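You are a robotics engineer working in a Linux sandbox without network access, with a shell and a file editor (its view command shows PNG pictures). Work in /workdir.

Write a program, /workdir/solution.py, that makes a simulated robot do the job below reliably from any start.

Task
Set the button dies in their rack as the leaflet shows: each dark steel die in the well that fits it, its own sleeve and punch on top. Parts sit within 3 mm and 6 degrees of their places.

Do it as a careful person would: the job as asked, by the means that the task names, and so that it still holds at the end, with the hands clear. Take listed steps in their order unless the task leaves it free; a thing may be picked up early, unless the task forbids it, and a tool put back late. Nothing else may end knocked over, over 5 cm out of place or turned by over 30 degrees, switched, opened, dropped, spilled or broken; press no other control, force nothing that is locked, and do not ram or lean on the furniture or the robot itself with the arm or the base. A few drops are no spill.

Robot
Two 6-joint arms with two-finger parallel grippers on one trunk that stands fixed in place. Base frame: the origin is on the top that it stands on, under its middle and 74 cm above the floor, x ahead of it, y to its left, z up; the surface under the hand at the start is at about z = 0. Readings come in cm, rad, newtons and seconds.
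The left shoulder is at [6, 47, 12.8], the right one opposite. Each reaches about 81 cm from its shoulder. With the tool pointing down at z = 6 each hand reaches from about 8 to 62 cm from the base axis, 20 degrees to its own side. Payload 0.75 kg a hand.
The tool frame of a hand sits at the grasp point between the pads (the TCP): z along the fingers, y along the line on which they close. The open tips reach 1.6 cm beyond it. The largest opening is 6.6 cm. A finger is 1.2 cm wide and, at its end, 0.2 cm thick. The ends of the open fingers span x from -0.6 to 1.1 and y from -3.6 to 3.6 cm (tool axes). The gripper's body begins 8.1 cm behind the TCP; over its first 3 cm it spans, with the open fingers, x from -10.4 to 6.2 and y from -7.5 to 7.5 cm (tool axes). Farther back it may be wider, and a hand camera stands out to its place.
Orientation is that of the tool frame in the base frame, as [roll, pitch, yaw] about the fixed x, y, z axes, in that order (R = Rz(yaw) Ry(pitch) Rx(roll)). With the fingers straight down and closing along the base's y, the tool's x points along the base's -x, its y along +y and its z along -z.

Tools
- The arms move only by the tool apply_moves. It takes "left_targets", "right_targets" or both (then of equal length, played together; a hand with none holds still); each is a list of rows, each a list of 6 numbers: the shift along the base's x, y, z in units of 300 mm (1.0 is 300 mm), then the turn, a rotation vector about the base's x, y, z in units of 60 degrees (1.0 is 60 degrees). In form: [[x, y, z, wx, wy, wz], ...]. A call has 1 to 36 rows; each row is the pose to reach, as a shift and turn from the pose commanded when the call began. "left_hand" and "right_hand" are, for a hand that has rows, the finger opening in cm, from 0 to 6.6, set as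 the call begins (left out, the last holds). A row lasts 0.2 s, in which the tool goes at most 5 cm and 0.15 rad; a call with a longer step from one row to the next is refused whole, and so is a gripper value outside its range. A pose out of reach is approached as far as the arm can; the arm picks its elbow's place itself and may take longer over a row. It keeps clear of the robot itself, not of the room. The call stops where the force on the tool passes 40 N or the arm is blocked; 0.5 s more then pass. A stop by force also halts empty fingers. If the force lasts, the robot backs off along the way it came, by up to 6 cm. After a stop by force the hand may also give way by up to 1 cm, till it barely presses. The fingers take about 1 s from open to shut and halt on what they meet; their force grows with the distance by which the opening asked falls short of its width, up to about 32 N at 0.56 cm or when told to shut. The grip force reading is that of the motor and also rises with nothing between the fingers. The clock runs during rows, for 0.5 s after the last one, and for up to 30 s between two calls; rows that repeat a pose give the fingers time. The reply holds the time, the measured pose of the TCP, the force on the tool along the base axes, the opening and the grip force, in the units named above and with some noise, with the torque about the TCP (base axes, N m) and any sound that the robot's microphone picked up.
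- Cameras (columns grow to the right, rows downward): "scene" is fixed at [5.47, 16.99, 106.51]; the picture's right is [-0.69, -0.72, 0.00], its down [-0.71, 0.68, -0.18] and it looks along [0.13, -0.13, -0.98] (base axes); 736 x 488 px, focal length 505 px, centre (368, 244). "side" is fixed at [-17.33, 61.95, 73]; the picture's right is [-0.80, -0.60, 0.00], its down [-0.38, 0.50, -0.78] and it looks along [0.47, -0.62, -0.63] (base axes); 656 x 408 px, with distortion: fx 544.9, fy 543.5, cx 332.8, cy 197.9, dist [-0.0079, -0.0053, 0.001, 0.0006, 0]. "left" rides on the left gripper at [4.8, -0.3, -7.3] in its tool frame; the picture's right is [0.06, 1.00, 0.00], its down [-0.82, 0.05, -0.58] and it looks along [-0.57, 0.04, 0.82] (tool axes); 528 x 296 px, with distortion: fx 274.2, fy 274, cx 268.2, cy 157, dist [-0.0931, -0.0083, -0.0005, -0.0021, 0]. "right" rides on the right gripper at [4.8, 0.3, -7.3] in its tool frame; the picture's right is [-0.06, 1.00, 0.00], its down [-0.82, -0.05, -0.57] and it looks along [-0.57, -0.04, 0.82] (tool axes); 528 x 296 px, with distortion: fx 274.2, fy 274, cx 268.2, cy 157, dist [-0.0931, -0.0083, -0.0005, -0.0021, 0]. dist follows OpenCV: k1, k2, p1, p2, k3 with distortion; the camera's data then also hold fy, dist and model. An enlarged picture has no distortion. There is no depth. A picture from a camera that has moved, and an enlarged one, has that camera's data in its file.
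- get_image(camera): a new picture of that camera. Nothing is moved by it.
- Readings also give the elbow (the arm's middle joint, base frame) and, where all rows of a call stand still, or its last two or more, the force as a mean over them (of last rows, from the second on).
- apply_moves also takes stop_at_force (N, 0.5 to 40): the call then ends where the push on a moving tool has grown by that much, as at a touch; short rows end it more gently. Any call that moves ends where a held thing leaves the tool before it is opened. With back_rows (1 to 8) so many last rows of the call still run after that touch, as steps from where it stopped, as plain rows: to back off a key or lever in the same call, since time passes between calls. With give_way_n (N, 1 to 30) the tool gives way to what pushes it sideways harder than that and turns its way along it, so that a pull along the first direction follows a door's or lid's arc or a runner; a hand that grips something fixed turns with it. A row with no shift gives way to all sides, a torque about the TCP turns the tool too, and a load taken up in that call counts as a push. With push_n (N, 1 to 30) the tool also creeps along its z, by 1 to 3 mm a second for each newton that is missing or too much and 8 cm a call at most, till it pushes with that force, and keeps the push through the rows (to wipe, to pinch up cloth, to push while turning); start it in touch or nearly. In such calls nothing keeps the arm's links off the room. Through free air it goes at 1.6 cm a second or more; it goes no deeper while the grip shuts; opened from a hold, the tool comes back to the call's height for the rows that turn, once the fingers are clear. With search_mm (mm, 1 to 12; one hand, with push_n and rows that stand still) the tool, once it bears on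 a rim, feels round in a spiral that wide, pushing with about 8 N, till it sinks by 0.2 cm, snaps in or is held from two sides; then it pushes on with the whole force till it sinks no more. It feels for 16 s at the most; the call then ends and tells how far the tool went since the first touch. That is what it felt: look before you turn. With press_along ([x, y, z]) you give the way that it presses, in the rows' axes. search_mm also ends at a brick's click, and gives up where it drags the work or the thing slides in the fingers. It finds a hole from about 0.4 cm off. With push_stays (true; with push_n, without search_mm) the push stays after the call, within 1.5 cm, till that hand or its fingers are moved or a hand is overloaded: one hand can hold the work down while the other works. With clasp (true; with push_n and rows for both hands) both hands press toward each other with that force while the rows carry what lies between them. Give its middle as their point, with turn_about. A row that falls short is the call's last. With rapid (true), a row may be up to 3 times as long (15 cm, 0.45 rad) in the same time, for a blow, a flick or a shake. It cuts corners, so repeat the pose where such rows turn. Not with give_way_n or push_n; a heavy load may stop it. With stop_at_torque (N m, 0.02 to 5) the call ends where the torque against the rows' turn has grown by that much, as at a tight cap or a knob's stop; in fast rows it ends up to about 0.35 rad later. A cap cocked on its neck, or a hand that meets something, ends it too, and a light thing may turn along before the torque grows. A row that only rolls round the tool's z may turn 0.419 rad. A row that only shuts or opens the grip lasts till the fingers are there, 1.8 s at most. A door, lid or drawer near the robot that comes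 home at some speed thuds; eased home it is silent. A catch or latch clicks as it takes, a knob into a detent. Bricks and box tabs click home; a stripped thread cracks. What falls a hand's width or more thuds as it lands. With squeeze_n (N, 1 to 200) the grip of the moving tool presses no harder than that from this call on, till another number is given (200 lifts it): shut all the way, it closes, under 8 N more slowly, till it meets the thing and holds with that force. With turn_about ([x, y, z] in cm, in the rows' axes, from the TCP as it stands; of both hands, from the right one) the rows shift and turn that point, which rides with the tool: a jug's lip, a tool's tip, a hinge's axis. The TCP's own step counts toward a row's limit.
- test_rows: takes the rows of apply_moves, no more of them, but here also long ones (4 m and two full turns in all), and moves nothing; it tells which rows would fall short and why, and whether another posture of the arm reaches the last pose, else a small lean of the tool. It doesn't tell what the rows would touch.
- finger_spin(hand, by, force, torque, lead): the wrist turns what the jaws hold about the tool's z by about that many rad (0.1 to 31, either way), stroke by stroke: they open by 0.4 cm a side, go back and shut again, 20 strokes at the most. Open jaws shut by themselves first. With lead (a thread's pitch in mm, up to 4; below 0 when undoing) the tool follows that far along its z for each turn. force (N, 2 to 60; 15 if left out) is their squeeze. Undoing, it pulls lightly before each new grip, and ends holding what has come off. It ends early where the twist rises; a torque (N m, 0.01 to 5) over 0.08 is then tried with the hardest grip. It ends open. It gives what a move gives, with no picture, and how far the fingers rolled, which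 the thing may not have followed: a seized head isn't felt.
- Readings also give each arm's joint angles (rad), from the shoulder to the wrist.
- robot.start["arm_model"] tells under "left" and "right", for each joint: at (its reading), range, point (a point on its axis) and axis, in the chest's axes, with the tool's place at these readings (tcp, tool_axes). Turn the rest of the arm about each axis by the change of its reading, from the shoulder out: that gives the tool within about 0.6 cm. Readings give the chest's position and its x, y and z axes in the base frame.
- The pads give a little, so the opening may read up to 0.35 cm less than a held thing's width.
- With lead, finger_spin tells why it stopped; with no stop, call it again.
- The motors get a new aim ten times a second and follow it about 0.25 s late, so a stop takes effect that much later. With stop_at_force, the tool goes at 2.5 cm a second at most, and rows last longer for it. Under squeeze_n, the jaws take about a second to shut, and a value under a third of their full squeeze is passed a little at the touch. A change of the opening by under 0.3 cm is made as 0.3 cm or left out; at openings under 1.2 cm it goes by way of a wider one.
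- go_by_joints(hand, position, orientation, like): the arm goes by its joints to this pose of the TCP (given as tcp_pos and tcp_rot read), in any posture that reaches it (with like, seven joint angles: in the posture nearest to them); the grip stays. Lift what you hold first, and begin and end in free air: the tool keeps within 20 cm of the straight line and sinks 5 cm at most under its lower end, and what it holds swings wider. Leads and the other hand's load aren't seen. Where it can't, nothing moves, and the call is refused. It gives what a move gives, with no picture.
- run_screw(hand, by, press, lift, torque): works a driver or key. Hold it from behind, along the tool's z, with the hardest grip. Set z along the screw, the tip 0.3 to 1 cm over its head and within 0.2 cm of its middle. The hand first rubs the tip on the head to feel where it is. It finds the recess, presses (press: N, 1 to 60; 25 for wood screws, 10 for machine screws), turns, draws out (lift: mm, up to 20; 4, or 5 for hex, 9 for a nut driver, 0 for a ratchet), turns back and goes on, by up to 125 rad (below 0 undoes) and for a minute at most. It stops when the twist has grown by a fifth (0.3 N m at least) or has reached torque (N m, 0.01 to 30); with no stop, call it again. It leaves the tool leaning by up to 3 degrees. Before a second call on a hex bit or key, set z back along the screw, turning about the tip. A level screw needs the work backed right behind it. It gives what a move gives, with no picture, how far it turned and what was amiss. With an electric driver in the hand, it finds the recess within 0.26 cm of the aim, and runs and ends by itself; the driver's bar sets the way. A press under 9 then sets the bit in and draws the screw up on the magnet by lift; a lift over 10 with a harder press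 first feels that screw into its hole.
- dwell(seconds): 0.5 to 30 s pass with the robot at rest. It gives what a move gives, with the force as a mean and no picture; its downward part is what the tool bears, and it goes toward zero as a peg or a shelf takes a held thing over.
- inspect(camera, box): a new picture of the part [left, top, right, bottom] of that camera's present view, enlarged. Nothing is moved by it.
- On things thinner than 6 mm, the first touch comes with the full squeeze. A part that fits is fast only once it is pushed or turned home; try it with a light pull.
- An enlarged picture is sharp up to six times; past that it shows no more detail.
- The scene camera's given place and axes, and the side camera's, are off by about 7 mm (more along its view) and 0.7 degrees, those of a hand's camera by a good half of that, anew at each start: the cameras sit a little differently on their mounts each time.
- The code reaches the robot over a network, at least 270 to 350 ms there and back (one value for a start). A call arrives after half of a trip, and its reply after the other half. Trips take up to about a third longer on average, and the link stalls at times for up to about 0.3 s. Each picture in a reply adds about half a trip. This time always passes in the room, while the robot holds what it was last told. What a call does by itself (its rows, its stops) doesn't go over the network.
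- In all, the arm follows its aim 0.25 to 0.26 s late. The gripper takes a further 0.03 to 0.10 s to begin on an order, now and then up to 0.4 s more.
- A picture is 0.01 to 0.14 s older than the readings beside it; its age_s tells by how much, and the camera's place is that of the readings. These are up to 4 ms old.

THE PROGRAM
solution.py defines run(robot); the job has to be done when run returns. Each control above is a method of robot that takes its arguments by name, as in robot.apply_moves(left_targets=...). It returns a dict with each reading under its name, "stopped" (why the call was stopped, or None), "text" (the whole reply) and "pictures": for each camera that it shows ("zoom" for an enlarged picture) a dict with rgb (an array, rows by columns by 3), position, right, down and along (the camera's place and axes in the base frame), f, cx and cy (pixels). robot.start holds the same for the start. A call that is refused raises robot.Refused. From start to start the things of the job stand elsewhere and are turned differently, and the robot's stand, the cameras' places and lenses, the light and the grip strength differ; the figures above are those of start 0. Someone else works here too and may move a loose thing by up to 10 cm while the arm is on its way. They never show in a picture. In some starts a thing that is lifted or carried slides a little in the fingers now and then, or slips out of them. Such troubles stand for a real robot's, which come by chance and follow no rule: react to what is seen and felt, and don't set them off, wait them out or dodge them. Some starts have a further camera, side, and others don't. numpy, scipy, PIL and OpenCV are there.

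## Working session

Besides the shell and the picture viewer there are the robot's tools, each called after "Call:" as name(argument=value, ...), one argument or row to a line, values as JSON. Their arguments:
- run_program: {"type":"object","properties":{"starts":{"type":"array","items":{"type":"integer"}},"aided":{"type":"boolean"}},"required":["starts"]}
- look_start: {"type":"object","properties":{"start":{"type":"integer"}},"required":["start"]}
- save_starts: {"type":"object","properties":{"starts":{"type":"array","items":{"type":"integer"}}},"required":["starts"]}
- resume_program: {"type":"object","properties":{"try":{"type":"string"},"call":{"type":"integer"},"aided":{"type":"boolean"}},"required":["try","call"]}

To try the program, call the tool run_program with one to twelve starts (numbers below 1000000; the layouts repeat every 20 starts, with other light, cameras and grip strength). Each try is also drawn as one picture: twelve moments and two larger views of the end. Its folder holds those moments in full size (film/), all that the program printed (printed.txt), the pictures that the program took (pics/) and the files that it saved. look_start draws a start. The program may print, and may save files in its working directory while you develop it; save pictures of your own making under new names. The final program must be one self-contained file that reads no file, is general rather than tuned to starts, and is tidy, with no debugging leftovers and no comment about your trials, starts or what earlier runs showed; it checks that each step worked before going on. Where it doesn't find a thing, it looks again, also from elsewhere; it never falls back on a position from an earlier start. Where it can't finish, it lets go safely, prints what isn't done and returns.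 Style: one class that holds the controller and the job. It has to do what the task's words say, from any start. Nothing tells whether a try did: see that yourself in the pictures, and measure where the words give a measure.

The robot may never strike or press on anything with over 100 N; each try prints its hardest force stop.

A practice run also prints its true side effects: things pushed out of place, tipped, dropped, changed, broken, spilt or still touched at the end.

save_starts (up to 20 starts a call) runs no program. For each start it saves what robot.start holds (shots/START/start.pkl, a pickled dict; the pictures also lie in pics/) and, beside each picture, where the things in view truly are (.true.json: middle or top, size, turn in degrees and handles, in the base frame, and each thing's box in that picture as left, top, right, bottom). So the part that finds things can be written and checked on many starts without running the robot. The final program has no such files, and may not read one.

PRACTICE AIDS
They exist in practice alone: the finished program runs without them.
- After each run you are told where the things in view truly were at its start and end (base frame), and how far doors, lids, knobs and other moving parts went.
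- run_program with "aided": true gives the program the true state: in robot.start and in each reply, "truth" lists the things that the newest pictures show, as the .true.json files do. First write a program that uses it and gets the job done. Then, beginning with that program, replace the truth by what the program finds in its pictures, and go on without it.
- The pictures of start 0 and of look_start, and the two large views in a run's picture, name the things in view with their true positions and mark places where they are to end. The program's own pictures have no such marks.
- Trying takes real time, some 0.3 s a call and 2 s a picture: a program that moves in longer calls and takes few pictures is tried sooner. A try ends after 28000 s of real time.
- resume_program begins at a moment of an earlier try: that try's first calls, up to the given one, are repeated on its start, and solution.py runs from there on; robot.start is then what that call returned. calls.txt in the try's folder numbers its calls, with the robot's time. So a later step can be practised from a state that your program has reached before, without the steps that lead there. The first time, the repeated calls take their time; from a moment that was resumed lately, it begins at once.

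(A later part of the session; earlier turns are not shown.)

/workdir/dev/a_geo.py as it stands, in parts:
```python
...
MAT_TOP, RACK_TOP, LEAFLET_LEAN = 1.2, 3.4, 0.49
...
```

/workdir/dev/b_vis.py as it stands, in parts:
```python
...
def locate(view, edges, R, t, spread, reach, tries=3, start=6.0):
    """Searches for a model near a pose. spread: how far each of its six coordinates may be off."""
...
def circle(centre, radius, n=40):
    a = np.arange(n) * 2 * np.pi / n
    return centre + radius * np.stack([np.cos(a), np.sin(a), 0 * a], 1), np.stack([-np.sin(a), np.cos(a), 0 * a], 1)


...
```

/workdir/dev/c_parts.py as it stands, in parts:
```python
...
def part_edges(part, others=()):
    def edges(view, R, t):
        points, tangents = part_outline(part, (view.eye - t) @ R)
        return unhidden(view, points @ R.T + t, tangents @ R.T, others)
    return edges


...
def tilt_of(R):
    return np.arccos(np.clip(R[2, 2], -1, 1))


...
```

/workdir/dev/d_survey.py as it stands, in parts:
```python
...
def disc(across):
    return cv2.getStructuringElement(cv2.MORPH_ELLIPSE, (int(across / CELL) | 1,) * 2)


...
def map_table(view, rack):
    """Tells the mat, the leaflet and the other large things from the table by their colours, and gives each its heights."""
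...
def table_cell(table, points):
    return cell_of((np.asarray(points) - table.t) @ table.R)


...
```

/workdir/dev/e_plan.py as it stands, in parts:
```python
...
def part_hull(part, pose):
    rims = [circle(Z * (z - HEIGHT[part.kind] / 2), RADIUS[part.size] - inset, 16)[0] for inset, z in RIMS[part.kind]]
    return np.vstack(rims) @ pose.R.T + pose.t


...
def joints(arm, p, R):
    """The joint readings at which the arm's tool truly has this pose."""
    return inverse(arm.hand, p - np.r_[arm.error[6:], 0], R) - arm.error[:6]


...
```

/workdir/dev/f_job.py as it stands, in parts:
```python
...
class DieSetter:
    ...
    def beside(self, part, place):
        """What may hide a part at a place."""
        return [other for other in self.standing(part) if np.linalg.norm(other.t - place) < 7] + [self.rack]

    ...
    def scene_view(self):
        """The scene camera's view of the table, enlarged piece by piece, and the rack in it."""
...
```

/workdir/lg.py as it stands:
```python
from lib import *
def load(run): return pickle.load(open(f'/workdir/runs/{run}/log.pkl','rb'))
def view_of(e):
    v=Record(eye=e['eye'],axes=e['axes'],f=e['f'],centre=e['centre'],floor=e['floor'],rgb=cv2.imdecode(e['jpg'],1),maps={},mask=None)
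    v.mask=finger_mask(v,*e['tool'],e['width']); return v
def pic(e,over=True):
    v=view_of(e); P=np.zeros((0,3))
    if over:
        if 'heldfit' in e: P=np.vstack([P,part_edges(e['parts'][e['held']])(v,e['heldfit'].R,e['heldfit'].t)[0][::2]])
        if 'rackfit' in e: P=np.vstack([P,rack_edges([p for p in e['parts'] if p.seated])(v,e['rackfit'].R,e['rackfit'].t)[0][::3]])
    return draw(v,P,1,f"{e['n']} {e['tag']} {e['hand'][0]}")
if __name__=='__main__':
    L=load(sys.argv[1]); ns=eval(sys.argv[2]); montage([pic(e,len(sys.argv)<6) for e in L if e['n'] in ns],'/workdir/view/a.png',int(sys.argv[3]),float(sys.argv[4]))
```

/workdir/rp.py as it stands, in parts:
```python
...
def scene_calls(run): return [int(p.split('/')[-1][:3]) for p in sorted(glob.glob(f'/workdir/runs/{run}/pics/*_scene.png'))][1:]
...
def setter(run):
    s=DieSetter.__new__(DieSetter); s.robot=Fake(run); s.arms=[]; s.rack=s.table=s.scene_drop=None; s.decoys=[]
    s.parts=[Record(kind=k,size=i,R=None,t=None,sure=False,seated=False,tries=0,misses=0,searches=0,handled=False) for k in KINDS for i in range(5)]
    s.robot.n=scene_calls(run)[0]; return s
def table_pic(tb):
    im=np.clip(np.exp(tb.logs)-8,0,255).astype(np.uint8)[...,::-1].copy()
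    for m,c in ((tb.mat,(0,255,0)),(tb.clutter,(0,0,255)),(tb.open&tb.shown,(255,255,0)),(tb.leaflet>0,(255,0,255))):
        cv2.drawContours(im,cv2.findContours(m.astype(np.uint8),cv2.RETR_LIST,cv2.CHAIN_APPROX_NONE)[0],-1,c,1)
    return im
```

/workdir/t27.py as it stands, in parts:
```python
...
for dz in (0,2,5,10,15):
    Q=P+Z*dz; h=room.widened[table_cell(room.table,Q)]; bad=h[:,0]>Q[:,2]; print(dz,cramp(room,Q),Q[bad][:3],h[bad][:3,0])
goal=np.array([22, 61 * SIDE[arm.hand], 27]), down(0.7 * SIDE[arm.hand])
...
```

```bash
cd /workdir; grep "correct l" runs/022_start145/trace.txt | head -20 | tail -3 | cut -c1-200; awk '$1<481' runs/022_start145/trace.txt | grep "correct l" | tail -1;  sed -i 's/bad=h\[:,0\]>Q/bad=h[:,4]>Q/; s/h\[bad\]\[:3,0\]/h[bad][:3,4]/' t27.py; python3 t27.py 022_start145 481; sed -n 325,345p runs/022_start145/trace.txt | cut -c1-170
```

```text
  70  135.3   correct l s0.87 [-0.   -0.02  0.  ] [-0.04  0.08  0.  ] [-0.16  0.05  0.01  0.42  1.31 -1.37] [-0.17  1.25]
 282  541.1   correct l s0.83 [-0.02  0.   -0.1 ] [-0.04 -0.53 -0.14] [-0.11  0.05 -0.1   0.45  1.43 -1.28] [-0.09  1.28]
 298  567.1   correct l s0.83 [ 0.05  0.   -0.02] [-0.01 -0.61 -0.01] [-0.14  0.04 -0.08  0.52  1.46 -1.29] [-0.07  1.26]
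 298  567.1   correct l s0.83 [ 0.05  0.   -0.02] [-0.01 -0.61 -0.01] [-0.14  0.04 -0.08  0.52  1.46 -1.29] [-0.07  1.26]
[22.72 -1.82  7.92] [ 1.46  0.76  1.02 -0.58  1.59 -1.1 ]
0 1 [[ 5.98 -2.58 10.53]
 [ 7.42 -1.69 11.74]
 [ 5.47 -4.74 25.41]] [30.5 30.5 30.5]
2 1 [[ 5.98 -2.58 12.53]
 [ 7.42 -1.69 13.74]
 [ 5.47 -4.74 27.41]] [30.5 30.5 30.5]
5 1 [[ 5.98 -2.58 15.53]
 [ 7.42 -1.69 16.74]
 [ 5.47 -4.74 30.41]] [30.5 30.5 30.5]
10 1 [[ 5.98 -2.58 20.53]
 [ 7.42 -1.69 21.74]] [30.5 30.5]
15 1 [[ 5.98 -2.58 25.53]
 [ 7.42 -1.69 26.74]] [30.5 30.5]
3.86 False
 485  941.6 STEP large punch 9 [25.1   1.69  2.6 ] 0 true[25.5  0.1  2.6]/0 real 1518
 485  941.6   !! RuntimeError('there is no clear way for the hand') true[25.5  0.1  2.6]/0
 486  943.5 STEP large punch 10 [25.1   1.69  2.6 ] 0 true[25.5  0.1  2.6]/0 real 1521
 486  943.5   !! RuntimeError('there is no clear way for the hand') true[25.5  0.1  2.6]/0
 487  945.7 STEP large punch 11 [25.1   1.69  2.6 ] 0 true[25.5  0.1  2.6]/0 real 1523
 487  945.7   !! RuntimeError('there is no clear way for the hand') true[25.5  0.1  2.6]/0
 488  948.0 STEP large punch 12 [25.1   1.69  2.6 ] 0 true[25.5  0.1  2.6]/0 real 1526
 488  948.0   !! RuntimeError('there is no clear way for the hand') true[25.5  0.1  2.6]/0
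 489  950.2 STEP large punch 13 [25.1   1.69  2.6 ] 0 true[25.5  0.1  2.6]/0 real 1529
 489  950.2   !! RuntimeError('there is no clear way for the hand') true[25.5  0.1  2.6]/0
 490  952.3 STEP large punch 14 [25.1   1.69  2.6 ] 0 true[25.5  0.1  2.6]/0 real 1531
 490  952.3   !! RuntimeError('there is no clear way for the hand') true[25.5  0.1  2.6]/0
 491  954.5 STEP large punch 15 [25.1   1.69  2.6 ] 0 true[25.5  0.1  2.6]/0 real 1534
 491  954.5   !! RuntimeError('there is no clear way for the hand') true[25.5  0.1  2.6]/0
 492  956.6 STEP large punch 16 [25.1   1.69  2.6 ] 0 true[25.5  0.1  2.6]/0 real 1536
 492  956.6   !! RuntimeError('there is no clear way for the hand') true[25.5  0.1  2.6]/0
 493  958.8 STEP large punch 17 [25.1   1.69  2.6 ] 0 true[25.5  0.1  2.6]/0 real 1538
 494  960.8   !! RuntimeError('the arm fell short') true[25.5  0.1  2.6]/0
 494  960.8 STEP large punch 18 [25.1   1.69  2.6 ] 0 true[25.5  0.1  2.6]/0 real 1540
 494  960.8   !! RuntimeError('there is no clear way for the hand') true[25.5  0.1  2.6]/0
 494  960.8 STEP large punch 19 [25.1   1.69  2.6 ] 0 true[25.5  0.1  2.6]/0 real 1543
```

View /workdir/view/a.png

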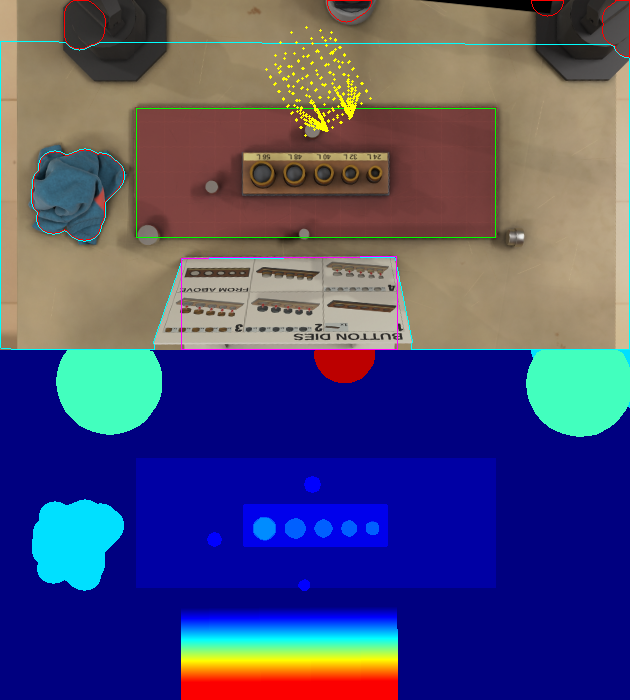

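```bash
cd /workdir; sed -n 798,803p runs/022_start135/calls.txt | cut -c1-400; python3 - <<'E'
from lg import *
import glob
# smallest elbow command and reading that went through
R=[]
for f in glob.glob('runs/0[12]*_start*/moves.pkl'):
    for e in pickle.load(open(f,'rb')):
        if 'q1' in e: R.append((e['cmd'][:,2].min(),e['q1'][2],e['cmd'][-1,2],f[5:17],e['n'],e['tag']))
R.sort(); 
print(len(R)); 
for r in [r for r in R if '145' not in r[3]][:14]: print(np.array(r[:3]),r[3:])
L=load('022_start135'); e=[e for e in L if e['n']==800][0]; arm=Record(hand='left',error=np.zeros(8)); print(joints(arm,*e['tool']),e['tool'][0])
e=[e for e in L if e['n']==802][0]; print(joints(arm,*e['tool']),e['tool'][0])
E
```

```text
798 1861.3 s apply_moves
799 1862.8 s apply_moves
800 1864.1 s apply_moves
801 1866.3 s dwell
802 1869.3 s inspect
803 1872.7 s inspect
10706
[0.11 0.36 0.11] ('018_start115', 698, 'follow')
[0.12 0.7  0.69] ('018_start115', 699, 'follow')
[0.36 0.96 0.94] ('018_start114', 466, 'follow')
[0.36 0.34 0.36] ('018_start116', 229, 'follow')
[0.4  1.91 1.91] ('018_start116', 232, 'follow')
[0.41 0.51 0.41] ('018_start115', 697, 'follow')
[0.42 1.22 1.24] ('018_start117', 452, 'follow')
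[0.43 0.59 0.63] ('017_start105', 301, 'travel')
[0.45 0.54 0.55] ('017_start108', 236, 'travel')
[0.46 0.57 0.58] ('018_start117', 215, 'follow')
[0.47 0.57 0.59] ('017_start100', 127, 'travel')
[0.48 0.49 0.48] ('022_start252', 252, 'follow')
[0.48 1.97 1.97] ('022_start252', 254, 'follow')
[0.49 2.06 2.06] ('018_start128', 307, 'follow')Traceback (most recent call last):
  File "<stdin>", line 11, in <module>
IndexError: list index out of range
```

```bash
cd /workdir; grep -n "small sleeve" runs/022_start147/trace.txt | head -8 | cut -c1-200; grep -n -m1 -B3 -A3 "recognise small sleeve" runs/022_start147/trace.txt | cut -c1-200; cat > t28.py <<'E'
from rp import *
run=sys.argv[1]; n=int(sys.argv[2])
s=setter(run); sc=[k for k in scene_calls(run) if k<=n]
s.robot.n=sc[0]; view,s.rack=s.scene_view()
if len(sc)>1: s.robot.n=sc[-1]; view,s.rack=s.scene_view()
s.table=map_table(view,s.rack)
L=load(run); e=[e for e in L if e['n']==n][-1]; s.parts=e['parts']
k,i,fit=e['found']; part=[p for p in s.parts if (p.kind,p.size)==(k,i)][0]
room=s.room(part); P=part_hull(part,fit); cells=table_cell(room.table,P)
floor = cv2.erode(np.maximum(np.minimum(room.heights, MAT_TOP), room.table.leaflet), disc(2))
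print(fit.t,(P[:, 2] - room.widened[cells][:, 3]).min(),(P[:, 2] - floor[cells]).min(),P[:,2].min(),floor[cells].max())
im=table_pic(s.table); 
for i,j in zip(*cells): cv2.circle(im,(int(j),int(i)),1,(0,255,255),-1)
cv2.imwrite('view/a.png',np.vstack([im,cv2.applyColorMap((room.heights*8).clip(0,255).astype(np.uint8),cv2.COLORMAP_JET)]))
E
N=$(grep -m1 "recognise small sleeve" runs/022_start147/trace.txt | awk '{print $1}'); python3 t28.py 022_start147 $N
```

```text
3:  12    8.2   survey 2 [25.44 -2.97  3.4 ] missing ['small sleeve'] seated 0
101: 136  273.6 STEP small sleeve 1 None None true[13.7 36.3  1.6]/90 real 531
103: 148  282.4   survey 2 [25.43 -2.95  3.4 ] missing ['small sleeve'] seated 5
112: 161  350.3 STEP small sleeve 2 [14.36 35.43  1.5 ] 92 true[13.7 36.3  1.6]/90 real 641
114: 164  363.6   recognise small sleeve s0.85 e21.9 [14.39 35.35  1.58] 90 true[13.7 36.3  1.6]/90
116: 168  383.7   recognise small sleeve s0.78 e10.8 [14.46 35.34  1.73] 92 true[13.7 36.3  1.6]/90
118: 168  383.7 STEP small sleeve 3 None None true[13.7 36.3  1.6]/90 real 685
120: 180  398.8   survey 2 [25.43 -2.95  3.4 ] missing ['small sleeve'] seated 5
111- 160  350.3   travel l [15.22 37.97 18.75] err [ 0.25 -0.12  0.12] tilt 17
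112- 161  350.3 STEP small sleeve 2 [14.36 35.43  1.5 ] 92 true[13.7 36.3  1.6]/90 real 641
113- 163  363.6   travel l [14.09 32.11 12.31] err [-0.15 -0.04 -0.1 ] tilt 0
114: 164  363.6   recognise small sleeve s0.85 e21.9 [14.39 35.35  1.58] 90 true[13.7 36.3  1.6]/90
115- 167  383.7   travel l [20.73 35.15 10.85] err [0.22 0.26 0.07] tilt 17
116- 168  383.7   recognise small sleeve s0.78 e10.8 [14.46 35.34  1.73] 92 true[13.7 36.3  1.6]/90
117- 168  383.7   !! RuntimeError("it isn't where it was") true[13.7 36.3  1.6]/90
[14.39 35.35  1.58] -0.5270472118882894 0.037234783968504104 0.037234783968504104 0.0
```

```bash
cd /workdir; cat > t29.py <<'E'
import re,glob,numpy as np,sys
T=[];F=[]
for f in sorted(glob.glob('runs/0[12]*_start*/trace.txt')):
    if int(f[5:8])<18: continue
    for l in open(f):
        m=re.match(r'\s*(\d+).*recognise (\w+ \w+) s([\d.]+) e([-\d.]+) \[(.*?)\] (\d+) true\[(.*?)\]/(\d+)',l)
        if m:
            p=np.array(m[5].split(),float); t=np.array(m[7].split(),float)
            (T if np.linalg.norm((p-t)[:2])<3.2 else F).append((float(m[3]),float(m[4]),m[2],f[5:17],int(m[1]),round(p[2],1)))
print(len(T),len(F)); print(sorted(T)[:16]); print(sorted(F)[::-1][:16])
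E
python3 t29.py
```

```text
85 107
[(0.53, 3.9, 'tiny punch', '022_start151', 674, np.float64(2.0)), (0.56, 3.5, 'small die', '018_start130', 168, np.float64(4.6)), (0.58, 11.1, 'medium die', '018_start117', 138, np.float64(5.2)), (0.59, 8.8, 'tiny die', '018_start126', 88, np.float64(5.1)), (0.6, 4.5, 'large punch', '022_start140', 334, np.float64(1.9)), (0.61, 5.8, 'medium punch', '022_start151', 566, np.float64(8.4)), (0.62, 6.5, 'small die', '018_start123', 208, np.float64(1.6)), (0.62, 12.0, 'large sleeve', '018_start118', 866, np.float64(3.0)), (0.63, 7.0, 'giant punch', '018_start115', 701, np.float64(1.7)), (0.63, 8.9, 'giant die', '018_start114', 152, np.float64(4.0)), (0.64, 5.5, 'large punch', '018_start116', 432, np.float64(1.9)), (0.64, 7.1, 'giant punch', '018_start119', 477, np.float64(9.0)), (0.64, 8.0, 'tiny die', '018_start117', 72, np.float64(2.4)), (0.64, 10.3, 'large die', '018_start123', 145, np.float64(3.2)), (0.64, 28.9, 'giant sleeve', '022_start135', 448, np.float64(5.0)), (0.65, 6.9, 'medium punch', '022_start151', 520, np.float64(2.8))]
[(0.69, 6.4, 'medium punch', '022_start252', 350, np.float64(2.2)), (0.69, 6.3, 'medium punch', '022_start252', 358, np.float64(2.0)), (0.68, 6.0, 'medium punch', '022_start252', 366, np.float64(2.1)), (0.67, 5.9, 'medium punch', '022_start252', 354, np.float64(2.2)), (0.66, 5.9, 'medium punch', '022_start252', 370, np.float64(2.1)), (0.65, 8.9, 'small sleeve', '022_start147', 314, np.float64(1.3)), (0.65, 8.4, 'small sleeve', '022_start147', 322, np.float64(1.7)), (0.65, 5.6, 'medium punch', '022_start252', 362, np.float64(2.0)), (0.62, 4.3, 'small punch', '018_start115', 120, np.float64(1.3)), (0.6, 3.2, 'tiny punch', '022_start142', 407, np.float64(1.4)), (0.59, 4.9, 'large die', '018_start115', 179, np.float64(2.6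)), (0.58, 5.4, 'giant punch', '018_start115', 99, np.float64(4.4)), (0.54, 8.9, 'large die', '018_start115', 187, np.float64(1.1)), (0.54, 4.9, 'large die', '018_start115', 116, np.float64(3.4)), (0.53, 8.9, 'small sleeve', '022_start147', 376, np.float64(0.8)), (0.53, 6.0, 'small die', '018_start115', 126, np.float64(1.8))]
```

```bash
cd /workdir; awk '$1>=340 && $1<=385' runs/022_start252/trace.txt | cut -c1-190 | head -50; awk '$1>=300 && $1<=330' runs/022_start147/trace.txt | cut -c1-190 | head -24
```

```text
 340  676.3     run [-0.04 -0.01  0.08]
 341  676.3   off [-0.08 -0.03  0.5 ] tilt 0.5 rack s0.67 held s0.82 [0.12 0.   0.93] sl0.3 true[25.5  4.7  7.2]/0
 342  678.9     run [ 0.02  0.   -0.01]
 343  678.9   off [0.01 0.01 0.45] tilt 0.3 rack s0.68 held s0.82 [0.12 0.   0.92] sl0.2 true[25.6  4.8  7.1]/0
 344  681.1   sink 1.35 [-0.07  0.04  0.05] [0.6, -1.2, 1.4]
 345  681.1   off [-0.07  0.04 -0.82] tilt 0.1 rack s0.68 held s0.80 [0.15 0.01 0.89] sl0.2 true[25.5  4.8  5.8]/0
 346  683.2   fingers 4.3 4.26 0.1 [24.99  5.43  6.68]
 348  684.8   note small sleeve s0.75 [24.95  5.44  5.81] 0 [-0.05 -0.    0.01] SEATED true[25.5  4.8  5.8]/0
 348  684.8 STEP medium punch 1 [30.51 37.36  1.6 ] 91 true[35.8  8.9  2.6]/0 real 1251
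 349  689.8   travel l [31.11 36.98  8.09] err [0.04 0.3  0.25] tilt 17
 350  689.8   recognise medium punch s0.69 e6.4 [30.24 37.05  2.15] 91 true[35.8  8.9  2.6]/0
 350  689.8   note medium punch s0.69 [30.24 37.05  2.15] 91   true[35.8  8.9  2.6]/0
 350  689.8 STEP medium punch 2 [30.24 37.05  2.15] 91 true[35.8  8.9  2.6]/0 real 1261
 351  701.5   travel l [30.01 41.75  5.25] err [-0.74 -0.08 -0.23] tilt 56
 352  701.5 STEP medium punch 3 [30.24 37.05  2.15] 91 true[35.8  8.9  2.6]/0 real 1274
 353  710.1   travel l [30.84 36.67  8.64] err [-0.   -0.31  0.29] tilt 17
 354  710.1   recognise medium punch s0.67 e5.9 [30.24 37.06  2.15] 90 true[35.8  8.9  2.6]/0
 354  710.1   note medium punch s0.67 [30.24 37.06  2.15] 90   true[35.8  8.9  2.6]/0
 354  710.1 STEP medium punch 4 [30.24 37.06  2.15] 90 true[35.8  8.9  2.6]/0 real 1286
 355  721.2   travel l [30.05 41.7   5.33] err [-0.55  0.02 -0.11] tilt 55
 356  721.2 STEP medium punch 5 [30.24 37.06  2.15] 90 true[35.8  8.9  2.6]/0 real 1299
 357  729.9   travel l [30.84 36.68  8.64] err [-0.07 -0.29  0.03] tilt 17
 358  729.9   recognise medium punch s0.69 e6.3 [30.3  37.03  2.04] 92 true[35.8  8.9  2.6]/0
 358  729.9   note medium punch s0.69 [30.3  37.03  2.04] 92   true[35.8  8.9  2.6]/0
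 358  729.9 STEP medium punch 6 [30.3  37.03  2.04] 92 true[35.8  8.9  2.6]/0 real 1311
 359  740.8   travel l [30.09 41.48  5.44] err [-0.42 -0.07 -0.17] tilt 52
 360  740.8 STEP medium punch 7 [30.3  37.03  2.04] 92 true[35.8  8.9  2.6]/0 real 1322
 361  749.2   travel l [30.9  36.65  8.53] err [-0.01 -0.36  0.17] tilt 17
 362  749.2   recognise medium punch s0.65 e5.6 [30.28 37.01  2.01] 93 true[35.8  8.9  2.6]/0
 362  749.2   note medium punch s0.65 [30.28 37.01  2.01] 93   true[35.8  8.9  2.6]/0
 362  749.2 STEP medium punch 8 [30.28 37.01  2.01] 93 true[35.8  8.9  2.6]/0 real 1333
 363  760.4   travel l [30.06 41.49  5.36] err [-0.68 -0.01 -0.08] tilt 53
 364  760.4 STEP medium punch 9 [30.28 37.01  2.01] 93 true[35.8  8.9  2.6]/0 real 1343
 365  768.9   travel l [30.88 36.62  8.5 ] err [-0.06 -0.33  0.21] tilt 17
 366  768.9   recognise medium punch s0.68 e6.0 [30.28 37.05  2.11] 91 true[35.8  8.9  2.6]/0
 366  768.9   note medium punch s0.68 [30.28 37.05  2.11] 91   true[35.8  8.9  2.6]/0
 366  768.9 STEP medium punch 10 [30.28 37.05  2.11] 91 true[35.8  8.9  2.6]/0 real 1355
 367  780.4   travel l [30.05 41.73  5.23] err [-0.75 -0.07 -0.2 ] tilt 56
 368  780.4 STEP medium punch 11 [30.28 37.05  2.11] 91 true[35.8  8.9  2.6]/0 real 1364
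 369  789.0   travel l [30.88 36.67  8.6 ] err [-0.11 -0.32  0.3 ] tilt 17
 370  789.0   recognise medium punch s0.66 e5.9 [30.24 37.06  2.13] 91 true[35.8  8.9  2.6]/0
 370  789.0   note medium punch s0.66 [30.24 37.06  2.13] 91   true[35.8  8.9  2.6]/0
 370  789.0 STEP medium punch 12 [30.24 37.06  2.13] 91 true[35.8  8.9  2.6]/0 real 1376
 371  800.3   travel l [30.04 41.74  5.26] err [-0.7  -0.11 -0.03] tilt 56
 375  805.4   fingers 0.0 0.0 18.6 [29.78 39.64  2.61]
 376  807.2   fingers 4.8 4.81 0.0 [29.75 39.63  2.6 ]
 377  808.9   !! RuntimeError("the fingers didn't close on it") true[35.8  8.9  2.6]/0
 378  810.3 STEP medium punch 13 [30.24 37.06  2.13] 91 true[35.8  8.9  2.6]/0 real 1395
 379  818.2   travel l [30.84 36.67  8.63] err [-0.1  -0.31 -0.05] tilt 17
 380  818.2   recognise large punch s0.69 e8.4 [30.09 36.59  1.86] 77 true[30.6 36.   1.8]/77
 300  851.7   travel r [ 35.17 -23.78  19.18] err [-0.38  0.19  0.28] tilt 17
 302  858.7   travel r [ 22 -61  27] err [ 0.27 -0.25 -0.14] tilt 0
 303  865.4   travel l [35.23 17.97 18.75] err [-0.38 -0.07  0.54] tilt 17
 305  873.1   travel l [22 61 27] err [ 0.16  0.51 -0.25] tilt 0
 306  876.7   travel r [ 34.79 -43.54  19.18] err [ 0.13  0.14 -0.  ] tilt 17
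 308  883.7   travel r [ 22 -61  27] err [ 0.16 -0.22  0.19] tilt 0
 309  888.4   travel l [34.8  37.74 18.75] err [-0.07 -0.01 -0.09] tilt 17
 310  888.4 STEP small sleeve 13 [65.01 38.97  1.53] 87 true[13.7 36.3  1.6]/90 real 1401
 311  897.5   travel l [64.96 38.34  8.37] err [-0.07 -0.31  0.69] tilt 17
 312  897.5   recognise small sleeve s0.00 e0.0 [65.01 38.97  1.53] 0 true[13.7 36.3  1.6]/90
 313  907.5   travel l [61.62 39.25  7.5 ] err [-0.34  0.16 -0.82] tilt 17
 314  907.5   recognise small sleeve s0.65 e8.9 [69.03 38.71  1.31] 24 true[13.7 36.3  1.6]/90
 314  907.5   note small sleeve s0.65 [69.03 38.71  1.31] 24   true[13.7 36.3  1.6]/90
 314  907.5 STEP small sleeve 14 [69.03 38.71  1.31] 24 true[13.7 36.3  1.6]/90 real 1421
 315  912.5   travel l [68.   38.74  6.31] err [-0.12  0.33  0.87] tilt 16
 316  912.5 STEP small sleeve 15 [69.03 38.71  1.31] 24 true[13.7 36.3  1.6]/90 real 1427
 318  922.9   travel l [68.39 38.76  8.15] err [-0.    0.35  0.24] tilt 17
 319  922.9   recognise small sleeve s0.00 e0.0 [69.03 38.71  1.31] 0 true[13.7 36.3  1.6]/90
 321  935.1   travel l [65.64 38.98  7.28] err [ 0.07 -0.14 -0.45] tilt 17
 322  935.1   recognise small sleeve s0.65 e8.4 [72.51 36.94  1.66] 27 true[13.7 36.3  1.6]/90
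 322  935.1   note small sleeve s0.65 [72.51 36.94  1.66] 27   true[13.7 36.3  1.6]/90
 322  935.1 STEP small sleeve 16 [72.51 36.94  1.66] 27 true[13.7 36.3  1.6]/90 real 1453
 323  939.8   travel l [70.87 37.1   6.5 ] err [-0.07 -0.28  0.19] tilt 23
 324  939.8 STEP small sleeve 17 [72.51 36.94  1.66] 27 true[13.7 36.3  1.6]/90 real 1457
```

```bash
cd /workdir; for d in runs/01[5-8]_start* runs/02*_start*; do [ -f $d/trace.txt ] && echo -n "${d:5} s$(grep -c 'slipped' $d/trace.txt)/i$(grep -c 'INJECT' $d/trace.txt)/m$(grep -c "isn't where it was" $d/trace.txt) | "; done; echo; cat dev/c_parts.py | sed -n 1,200p | grep -n "^def \|^[A-Z]"; grep -n "^def \|^[A-Z]" dev/b_vis.py
```

```text
016_start10 s2/i0/m0 | 017_start100 s0/i0/m1 | 017_start101 s0/i0/m0 | 017_start102 s0/i0/m0 | 017_start103 s0/i0/m0 | 017_start104 s1/i0/m0 | 017_start105 s0/i0/m0 | 017_start106 s0/i0/m8 | 017_start107 s0/i0/m0 | 017_start108 s2/i0/m0 | 017_start109 s0/i0/m0 | 017_start111 s0/i0/m1 | 017_start112 s0/i0/m0 | 018_start113 s3/i3/m3 | 018_start114 s3/i3/m0 | 018_start115 s3/i3/m5 | 018_start116 s3/i3/m0 | 018_start117 s3/i3/m0 | 018_start118 s2/i2/m41 | 018_start119 s3/i3/m0 | 018_start121 s3/i3/m0 | 018_start123 s4/i2/m0 | 018_start126 s3/i3/m0 | 018_start128 s3/i3/m0 | 018_start130 s3/i3/m0 | 022_start118 s1/i1/m1 | 022_start135 s3/i2/m8 | 022_start140 s3/i2/m4 | 022_start142 s2/i2/m5 | 022_start144 s2/i2/m0 | 022_start145 s3/i2/m2 | 022_start147 s2/i2/m5 | 022_start149 s1/i1/m0 | 022_start151 s5/i2/m10 | 022_start252 s2/i2/m1 | 
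4:RIMS = {"die": [(0.105, 0), (0.01, 0.1), (0.01, 2.33), (0.065, 2.4), (0.505, 2.4), (0.505, 3.19), (0.605, 3.3)],
8:WALLS = {"die": [(0.01, 0.1, 2.33), (0.505, 2.4, 3.19)], "sleeve": [(0.012, 0.07, 2.33)],
10:SOLIDS = {"die": [(0.03, 9, 0.11, 2.32), (0.12, 9, 0.01, 2.39), (0.525, 9, 2.39, 3.18), (0.62, 9, 3.1, 3.29)],
15:def part_hides(part, points, eye, grow=0.0):
30:def part_outline(part, eye):
44:def unhidden(view, points, tangents, others):
52:def part_edges(part, others=()):
59:def seat_of(rack, part, height=None):
64:def rack_edges(seated=(), others=()):
87:def without_rack(view, rack, seated):
97:def near_rack(rack, point, margin):
101:def tilt_of(R):
105:def stands(R):
110:def levelled(R):
114:def drop_to_rest(part, R):
3:def make_view(picture):
9:def stitched(pictures):
20:def changed(view, **changes):
24:def tones(view):
30:def faint(view):
38:def project(view, points):
43:def on_plane(view, pixels, z):
49:def cut(view, point, size):
58:def shrunk(view, point, density):
66:def aligned(view, seen, true):
72:def unshaded(view):
78:def in_sight(view, points):
88:def normals(view, points, tangents):
94:def probe(view, uv, n, reach):
107:def edge_maps(view, blur):
125:def best_shifts(views, points, tangents, reach, blur, count):
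143:def refine(views, edges, R, t, prior, widths):
172:def locate(view, edges, R, t, spread, reach, tries=3, start=6.0):
183:def support(view, edges, fit):
197:def line(a, b, step):
203:def circle(centre, radius, n=40):
208:def rectangle(x0, x1, y, z):
213:def joined(pieces):
217:def finger_edges(width):
228:def fit_fingers(views):
239:def finger_mask(view, p, R, width):
250:RACK_EDGES = joined([circle(w - Z * z, r + extra, 36) for w, r in zip(WELLS, RADIUS)
255:def under_rack_top(points, eye):
```

```bash
cd /workdir; grep -E "INJECT|HIDE|!!|recognise|survey|SEATED" runs/022_start135/trace.txt | awk '$1>130 && $1<801' | cut -c1-150 | head -70
```

```text
 144  383.1   survey 2 [36.85  8.94  3.4 ] missing ['large die'] seated 1
 153  437.6   recognise large die s0.00 e0.0 [ 17.14 -41.32   2.2 ] 0 true[27.7 29.6  2.9]/0
 156  450.4   recognise large die s0.00 e0.0 [ 17.14 -41.32   2.2 ] 0 true[27.7 29.6  2.9]/0
 156  450.4   !! RuntimeError("it isn't where it was") true[27.7 29.6  2.9]/0
 173  467.7   survey 2 [36.85  8.94  3.4 ] missing ['large die'] seated 1
 183  523.3   recognise large die s0.34 e0.0 [50.13 37.03  2.73] 76 true[27.7 29.6  2.9]/0
 185  531.8   recognise large die s0.00 e0.0 [54.36 37.37  2.18] 0 true[27.7 29.6  2.9]/0
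 185  531.8   !! RuntimeError("it isn't where it was") true[27.7 29.6  2.9]/0
 201  541.9   survey 1 [36.85  8.94  3.4 ] missing ['large die'] seated 1
 214  608.7   recognise giant punch s0.44 e0.4 [ 49.24 -52.69   2.35] 79 true[ 50.1 -25.2   2. ]/79
 216  619.6   recognise large die s0.44 e5.2 [ 45.46 -46.29   2.31] 86 true[27.7 29.6  2.9]/0
 216  619.6   !! RuntimeError("it isn't where it was") true[27.7 29.6  2.9]/0
 232  631.5   survey 2 [36.85  8.94  3.4 ] missing [] seated 1
 234  651.6   recognise large die s0.00 e0.0 [20.16 67.53  2.18] 0 true[27.7 29.6  2.9]/0
 236  660.9   recognise giant punch s0.40 e0.1 [20.69 68.62  2.93] 74 true[ 50.1 -25.2   2. ]/79
 236  660.9   !! RuntimeError("it isn't where it was") true[27.7 29.6  2.9]/0
 251  670.5   survey 2 [36.85  8.94  3.4 ] missing ['large die'] seated 1
 281  771.5   !! RuntimeError('it caught on the rim') true[35.6  4.1  4.4]/12
 292  786.0   note large die s0.70 [37.5   4.93  3.87] 0 [0.05 0.05 0.02] SEATED true[35.7  4.   3.9]/0
 309  817.9   !! RuntimeError('it caught on the rim') true[35.6  9.7  4.6]/7
 327  844.3   note medium die s0.81 [37.42 10.49  3.9 ] 0 [-0.03 -0.05  0.05] SEATED true[35.6  9.5  3.9]/0
 348  886.2   note giant die s0.80 [37.43 -1.31  3.83] 0 [-0.02 -0.05 -0.02] SEATED true[35.6 -2.3  3.9]/0
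 381  947.4   note small die s0.81 [37.46 15.71  3.86] 0 [0.01 0.03 0.01] SEATED true[35.6 14.7  3.9]/0
 402  982.7   note small sleeve s0.81 [37.4  15.72  5.82] 0 [-0.05  0.04  0.02] SEATED true[35.6 14.8  5.8]/0
 410  999.9   INJECT giant sleeve [0.85 0.09 8.22]
 415 1008.3   !! RuntimeError('it slipped out of the fingers') true[35.3  9.5  5.2]/16
 430 1014.6   survey 2 [36.86  8.92  3.4 ] missing [] seated 6
 432 1049.5   recognise giant sleeve s0.68 e30.2 [36.98 10.4   5.08] 0 true[35.3  9.5  5.2]/16
 436 1070.2   recognise giant sleeve s0.70 e30.6 [37.   10.43  5.16] 0 true[35.3  9.5  5.2]/16
 440 1090.4   recognise giant sleeve s0.67 e29.2 [36.99 10.39  5.02] 0 true[35.3  9.5  5.2]/16
 444 1110.9   recognise giant sleeve s0.70 e30.5 [37.03 10.45  5.08] 5 true[35.3  9.5  5.2]/16
 448 1138.0   recognise giant sleeve s0.64 e28.9 [36.98 10.39  4.97] 0 true[35.3  9.5  5.2]/16
 452 1158.4   recognise giant sleeve s0.69 e30.2 [37.01 10.44  5.22] 0 true[35.3  9.5  5.2]/16
 456 1187.8   recognise giant sleeve s0.70 e28.9 [37.01 10.43  5.14] 0 true[35.3  9.5  5.2]/16
 460 1208.5   recognise giant sleeve s0.65 e29.9 [36.98 10.39  5.01] 0 true[35.3  9.5  5.2]/16
 464 1230.2   recognise giant sleeve s0.66 e28.3 [37.01 10.45  5.26] 0 true[35.3  9.5  5.2]/16
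 468 1256.7   recognise giant sleeve s0.67 e29.8 [37.03 10.48  5.35] 0 true[35.3  9.5  5.2]/16
 472 1276.1   recognise giant sleeve s0.67 e30.4 [37.02 10.47  5.33] 0 true[35.3  9.5  5.2]/16
 491 1316.1   note tiny sleeve s0.83 [37.43 20.34  5.84] 0 [-0.02  0.02  0.04] SEATED true[35.5 19.4  5.8]/0
 500 1340.1   INJECT large sleeve [ -5.52 -20.11   4.83]
 505 1348.5   !! RuntimeError('it slipped out of the fingers') true[ 29.6 -12.2   2.4]/0
 520 1354.5   survey 2 [36.86  8.92  3.4 ] missing [] seated 7
 537 1413.5   note large sleeve s0.82 [37.55  4.85  5.81] 0 [ 0.08 -0.02  0.01] SEATED true[35.7  3.9  5.8]/0
 572 1488.8   !! RuntimeError('it caught on the rim') true[35.7  9.5  6.4]/0
 588 1512.2   !! RuntimeError('it caught on the rim') true[35.7  9.5  6.4]/0
 602 1532.8   !! RuntimeError('it caught on the rim') true[35.7  9.5  6.4]/1
 625 1569.0   !! RuntimeError('it caught on the rim') true[35.7  9.5  6.3]/1
 633 1579.3   !! RuntimeError('it caught on the rim') true[35.7  9.5  6.3]/1
 644 1595.7   !! RuntimeError('it caught on the rim') true[35.6  9.5  6.3]/1
 650 1608.2   !! RuntimeError('it slipped out of the fingers') true[45.1 10.6  2.4]/0
 666 1616.0   survey 2 [36.87  8.9   3.4 ] missing ['medium sleeve'] seated 8
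 700 1709.7   !! RuntimeError('it caught on the rim') true[35.7  9.5  6.3]/1
 709 1722.1   !! RuntimeError('it caught on the rim') true[35.7  9.5  6.3]/1
 718 1734.6   !! RuntimeError('it caught on the rim') true[35.7  9.5  6.3]/1
 741 1770.4   !! RuntimeError('it caught on the rim') true[35.7  9.5  6.4]/1
 750 1782.6   !! RuntimeError('it caught on the rim') true[35.7  9.5  6.4]/1
 759 1795.0   !! RuntimeError('it caught on the rim') true[35.6  9.5  6.4]/1
 790 1845.9   note large punch s0.80 [37.49  4.84  7.07] 0 [ 0.   -0.01  0.02] SEATED true[35.7  3.9  7.1]/0
```

```bash
cd /workdir; sed -n 97,116p dev/c_parts.py; cat t17.py; python3 lg.py 022_start135 "[432,434,436]" 3 0.8; awk '$1>=430 && $1<=440' runs/022_start135/trace.txt | cut -c1-170
```

```text
def near_rack(rack, point, margin):
    return (np.abs((point - rack.t) @ rack.R)[:2] < [4 + margin, 14.2 + margin]).all()


def tilt_of(R):
    return np.arccos(np.clip(R[2, 2], -1, 1))


def stands(R):
    """Whether a part stands on its foot or on its head."""
    return abs(R[2, 2]) > 0.995


def levelled(R):
    return np.diag([1, np.sign(R[2, 2]), np.sign(R[2, 2])]) if stands(R) else R


def drop_to_rest(part, R):
    """How far the part's middle is over its lowest point."""
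    return max((RADIUS[part.size] - inset) * np.sin(tilt_of(R)) - (z - HEIGHT[part.kind] / 2) * R[2, 2] for inset, z in RIMS[part.kind])
from rp import *
cv2.setNumThreads(1)
for run in sorted(p.split('/')[-1] for p in glob.glob('runs/'+sys.argv[1])):
    L=load(run); E=[e for e in L if e['tag'] in('recognise','examine') and eval(sys.argv[2])]
    if not E: continue
    s=setter(run); view,s.rack=s.scene_view(); s.table=map_table(view,s.rack); off=s.rack.t-rack_truth(L[0]['truth'])
    for e in E:
        s.rack=e['rack']; s.parts=e['parts']; t0=time.time()
        for p in s.parts: p.handled=getattr(p,'handled',False)
        part=min((p for p in s.parts if p.t is not None and not p.seated),key=lambda p:np.linalg.norm(p.t-e['point']))
        d,n,t=min([(np.linalg.norm((np.array(t['centre'])+off-e['point'])[:2]),n,t) for n,t in e['truth'].items() if n in NAMES],key=lambda x:x[0])
        s.look=lambda *a:view_of(e)
        try: p,f=s.recognise(Record(part=None,ready=True),part)
        except RuntimeError as x: print(run[-3:],e['n'],x); continue
        print(run[-3:],e['n'],'%-13s'%name_of(part),'%4.1f'%d,'%-17s'%n,'%3d'%t['tilt'],'|','OK ' if tname(p.kind,p.size)==n else '-- ','%-13s'%name_of(p),'s%.2f e%.1f'%(f.score,f.evidence),f.t-off-t['centre'],'%.0f'%np.degrees(tilt_of(f.R)),'' if rests(s.room(part),p,f) else 'FLOATS','%.0fs'%(time.time()-t0),flush=True)
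 430 1014.6   survey 2 [36.86  8.92  3.4 ] missing [] seated 6
 430 1014.6 STEP giant sleeve 4 [37.15 10.46  5.13] 15 true[35.3  9.5  5.2]/16 real 1733
 431 1049.5   travel l [37.69 10.03 11.65] err [ 0.03 -0.01  0.61] tilt 17
 432 1049.5   recognise giant sleeve s0.68 e30.2 [36.98 10.4   5.08] 0 true[35.3  9.5  5.2]/16
 432 1049.5   note giant sleeve s0.68 [36.98 10.4   5.08] 0   true[35.3  9.5  5.2]/16
 432 1049.5 STEP giant sleeve 5 [36.98 10.4   5.08] 0 true[35.3  9.5  5.2]/16 real 1769
 433 1066.3   travel l [36.6  10.78 10.16] err [-0.12  0.01 -0.39] tilt 10
 434 1066.3 STEP giant sleeve 6 [36.98 10.4   5.08] 0 true[35.3  9.5  5.2]/16 real 1782
 435 1070.2   travel l [37.52  9.98 11.61] err [0.01 0.03 0.16] tilt 17
 436 1070.2   recognise giant sleeve s0.70 e30.6 [37.   10.43  5.16] 0 true[35.3  9.5  5.2]/16
 436 1070.2   note giant sleeve s0.70 [37.   10.43  5.16] 0   true[35.3  9.5  5.2]/16
 436 1070.2 STEP giant sleeve 7 [37.   10.43  5.16] 0 true[35.3  9.5  5.2]/16 real 1799
 437 1086.2   travel l [36.73 10.9  10.25] err [ 0.08  0.03 -0.42] tilt 10
 438 1086.2 STEP giant sleeve 8 [37.   10.43  5.16] 0 true[35.3  9.5  5.2]/16 real 1810
 439 1090.4   travel l [37.54 10.01 11.69] err [-0.01 -0.06  0.45] tilt 17
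 440 1090.4   recognise giant sleeve s0.67 e29.2 [36.99 10.39  5.02] 0 true[35.3  9.5  5.2]/16
 440 1090.4   note giant sleeve s0.67 [36.99 10.39  5.02] 0   true[35.3  9.5  5.2]/16
 440 1090.4 STEP giant sleeve 9 [36.99 10.39  5.02] 0 true[35.3  9.5  5.2]/16 real 1827
```

View /workdir/view/a.png

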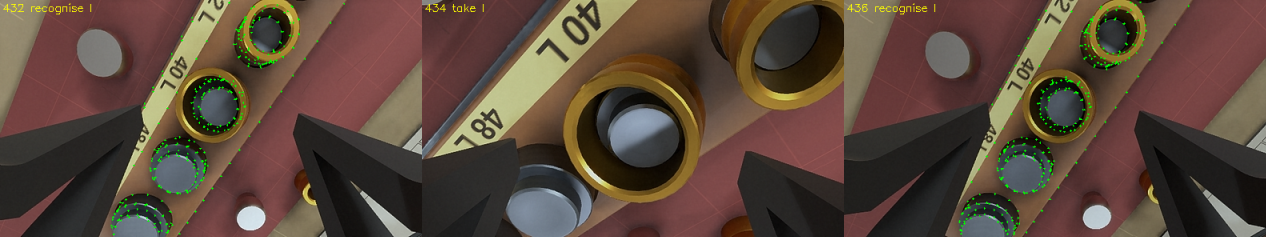

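```bash
cd /workdir; cat > t30.py <<'E'
from rp import *
run='022_start135'; s=setter(run)
for e in load(run):
    if e['tag']=='take' and 430<e['n']<475:
        s.rack=e['rack']; s.parts=e['parts']; part=s.parts[9]; v=view_of(e); out=[]
        for sp in (0.012,0.15):
            f=locate(v,part_edges(part,s.beside(part,part.t)),part.R,part.t,[1,1,.6]+[sp]*3,2,3,4.5); out.append('s%.2f %s %.0f'%(f.score,f.t,np.degrees(tilt_of(f.R))))
        print(e['n'],*out,sep=' | ')
E
python3 t30.py
```

```text
434 | s0.41 [37.07 10.24  5.27] 0 | s0.56 [37.2  10.26  4.89] 13
438 | s0.40 [37.07 10.2   5.14] 0 | s0.86 [37.17 10.48  5.22] 16
442 | s0.42 [37.14 10.21  4.76] 0 | s0.51 [37.2  10.23  4.69] 11
446 | s0.47 [37.08 10.53  4.94] 1 | s0.57 [37.07 10.57  4.69] 8
450 | s0.41 [37.06 10.24  5.13] 1 | s0.85 [37.15 10.49  5.21] 16
454 | s0.47 [36.98 10.42  4.78] 1 | s0.59 [37.13 10.58  4.76] 10
458 | s0.41 [37.08 10.2   5.09] 0 | s0.82 [37.16 10.49  5.19] 16
462 | s0.42 [37.12 10.21  4.8 ] 0 | s0.51 [37.2 10.2  4.7] 10
466 | s0.49 [37.03 10.45  5.29] 0 | s0.59 [37.09 10.53  4.75] 9
470 | s0.43 [37.07 10.3   5.27] 0 | s0.52 [37.22 10.18  4.6 ] 10
474 | s0.00 [37.02 10.47  5.33] 0 | s0.00 [37.02 10.47  5.33] 0
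```

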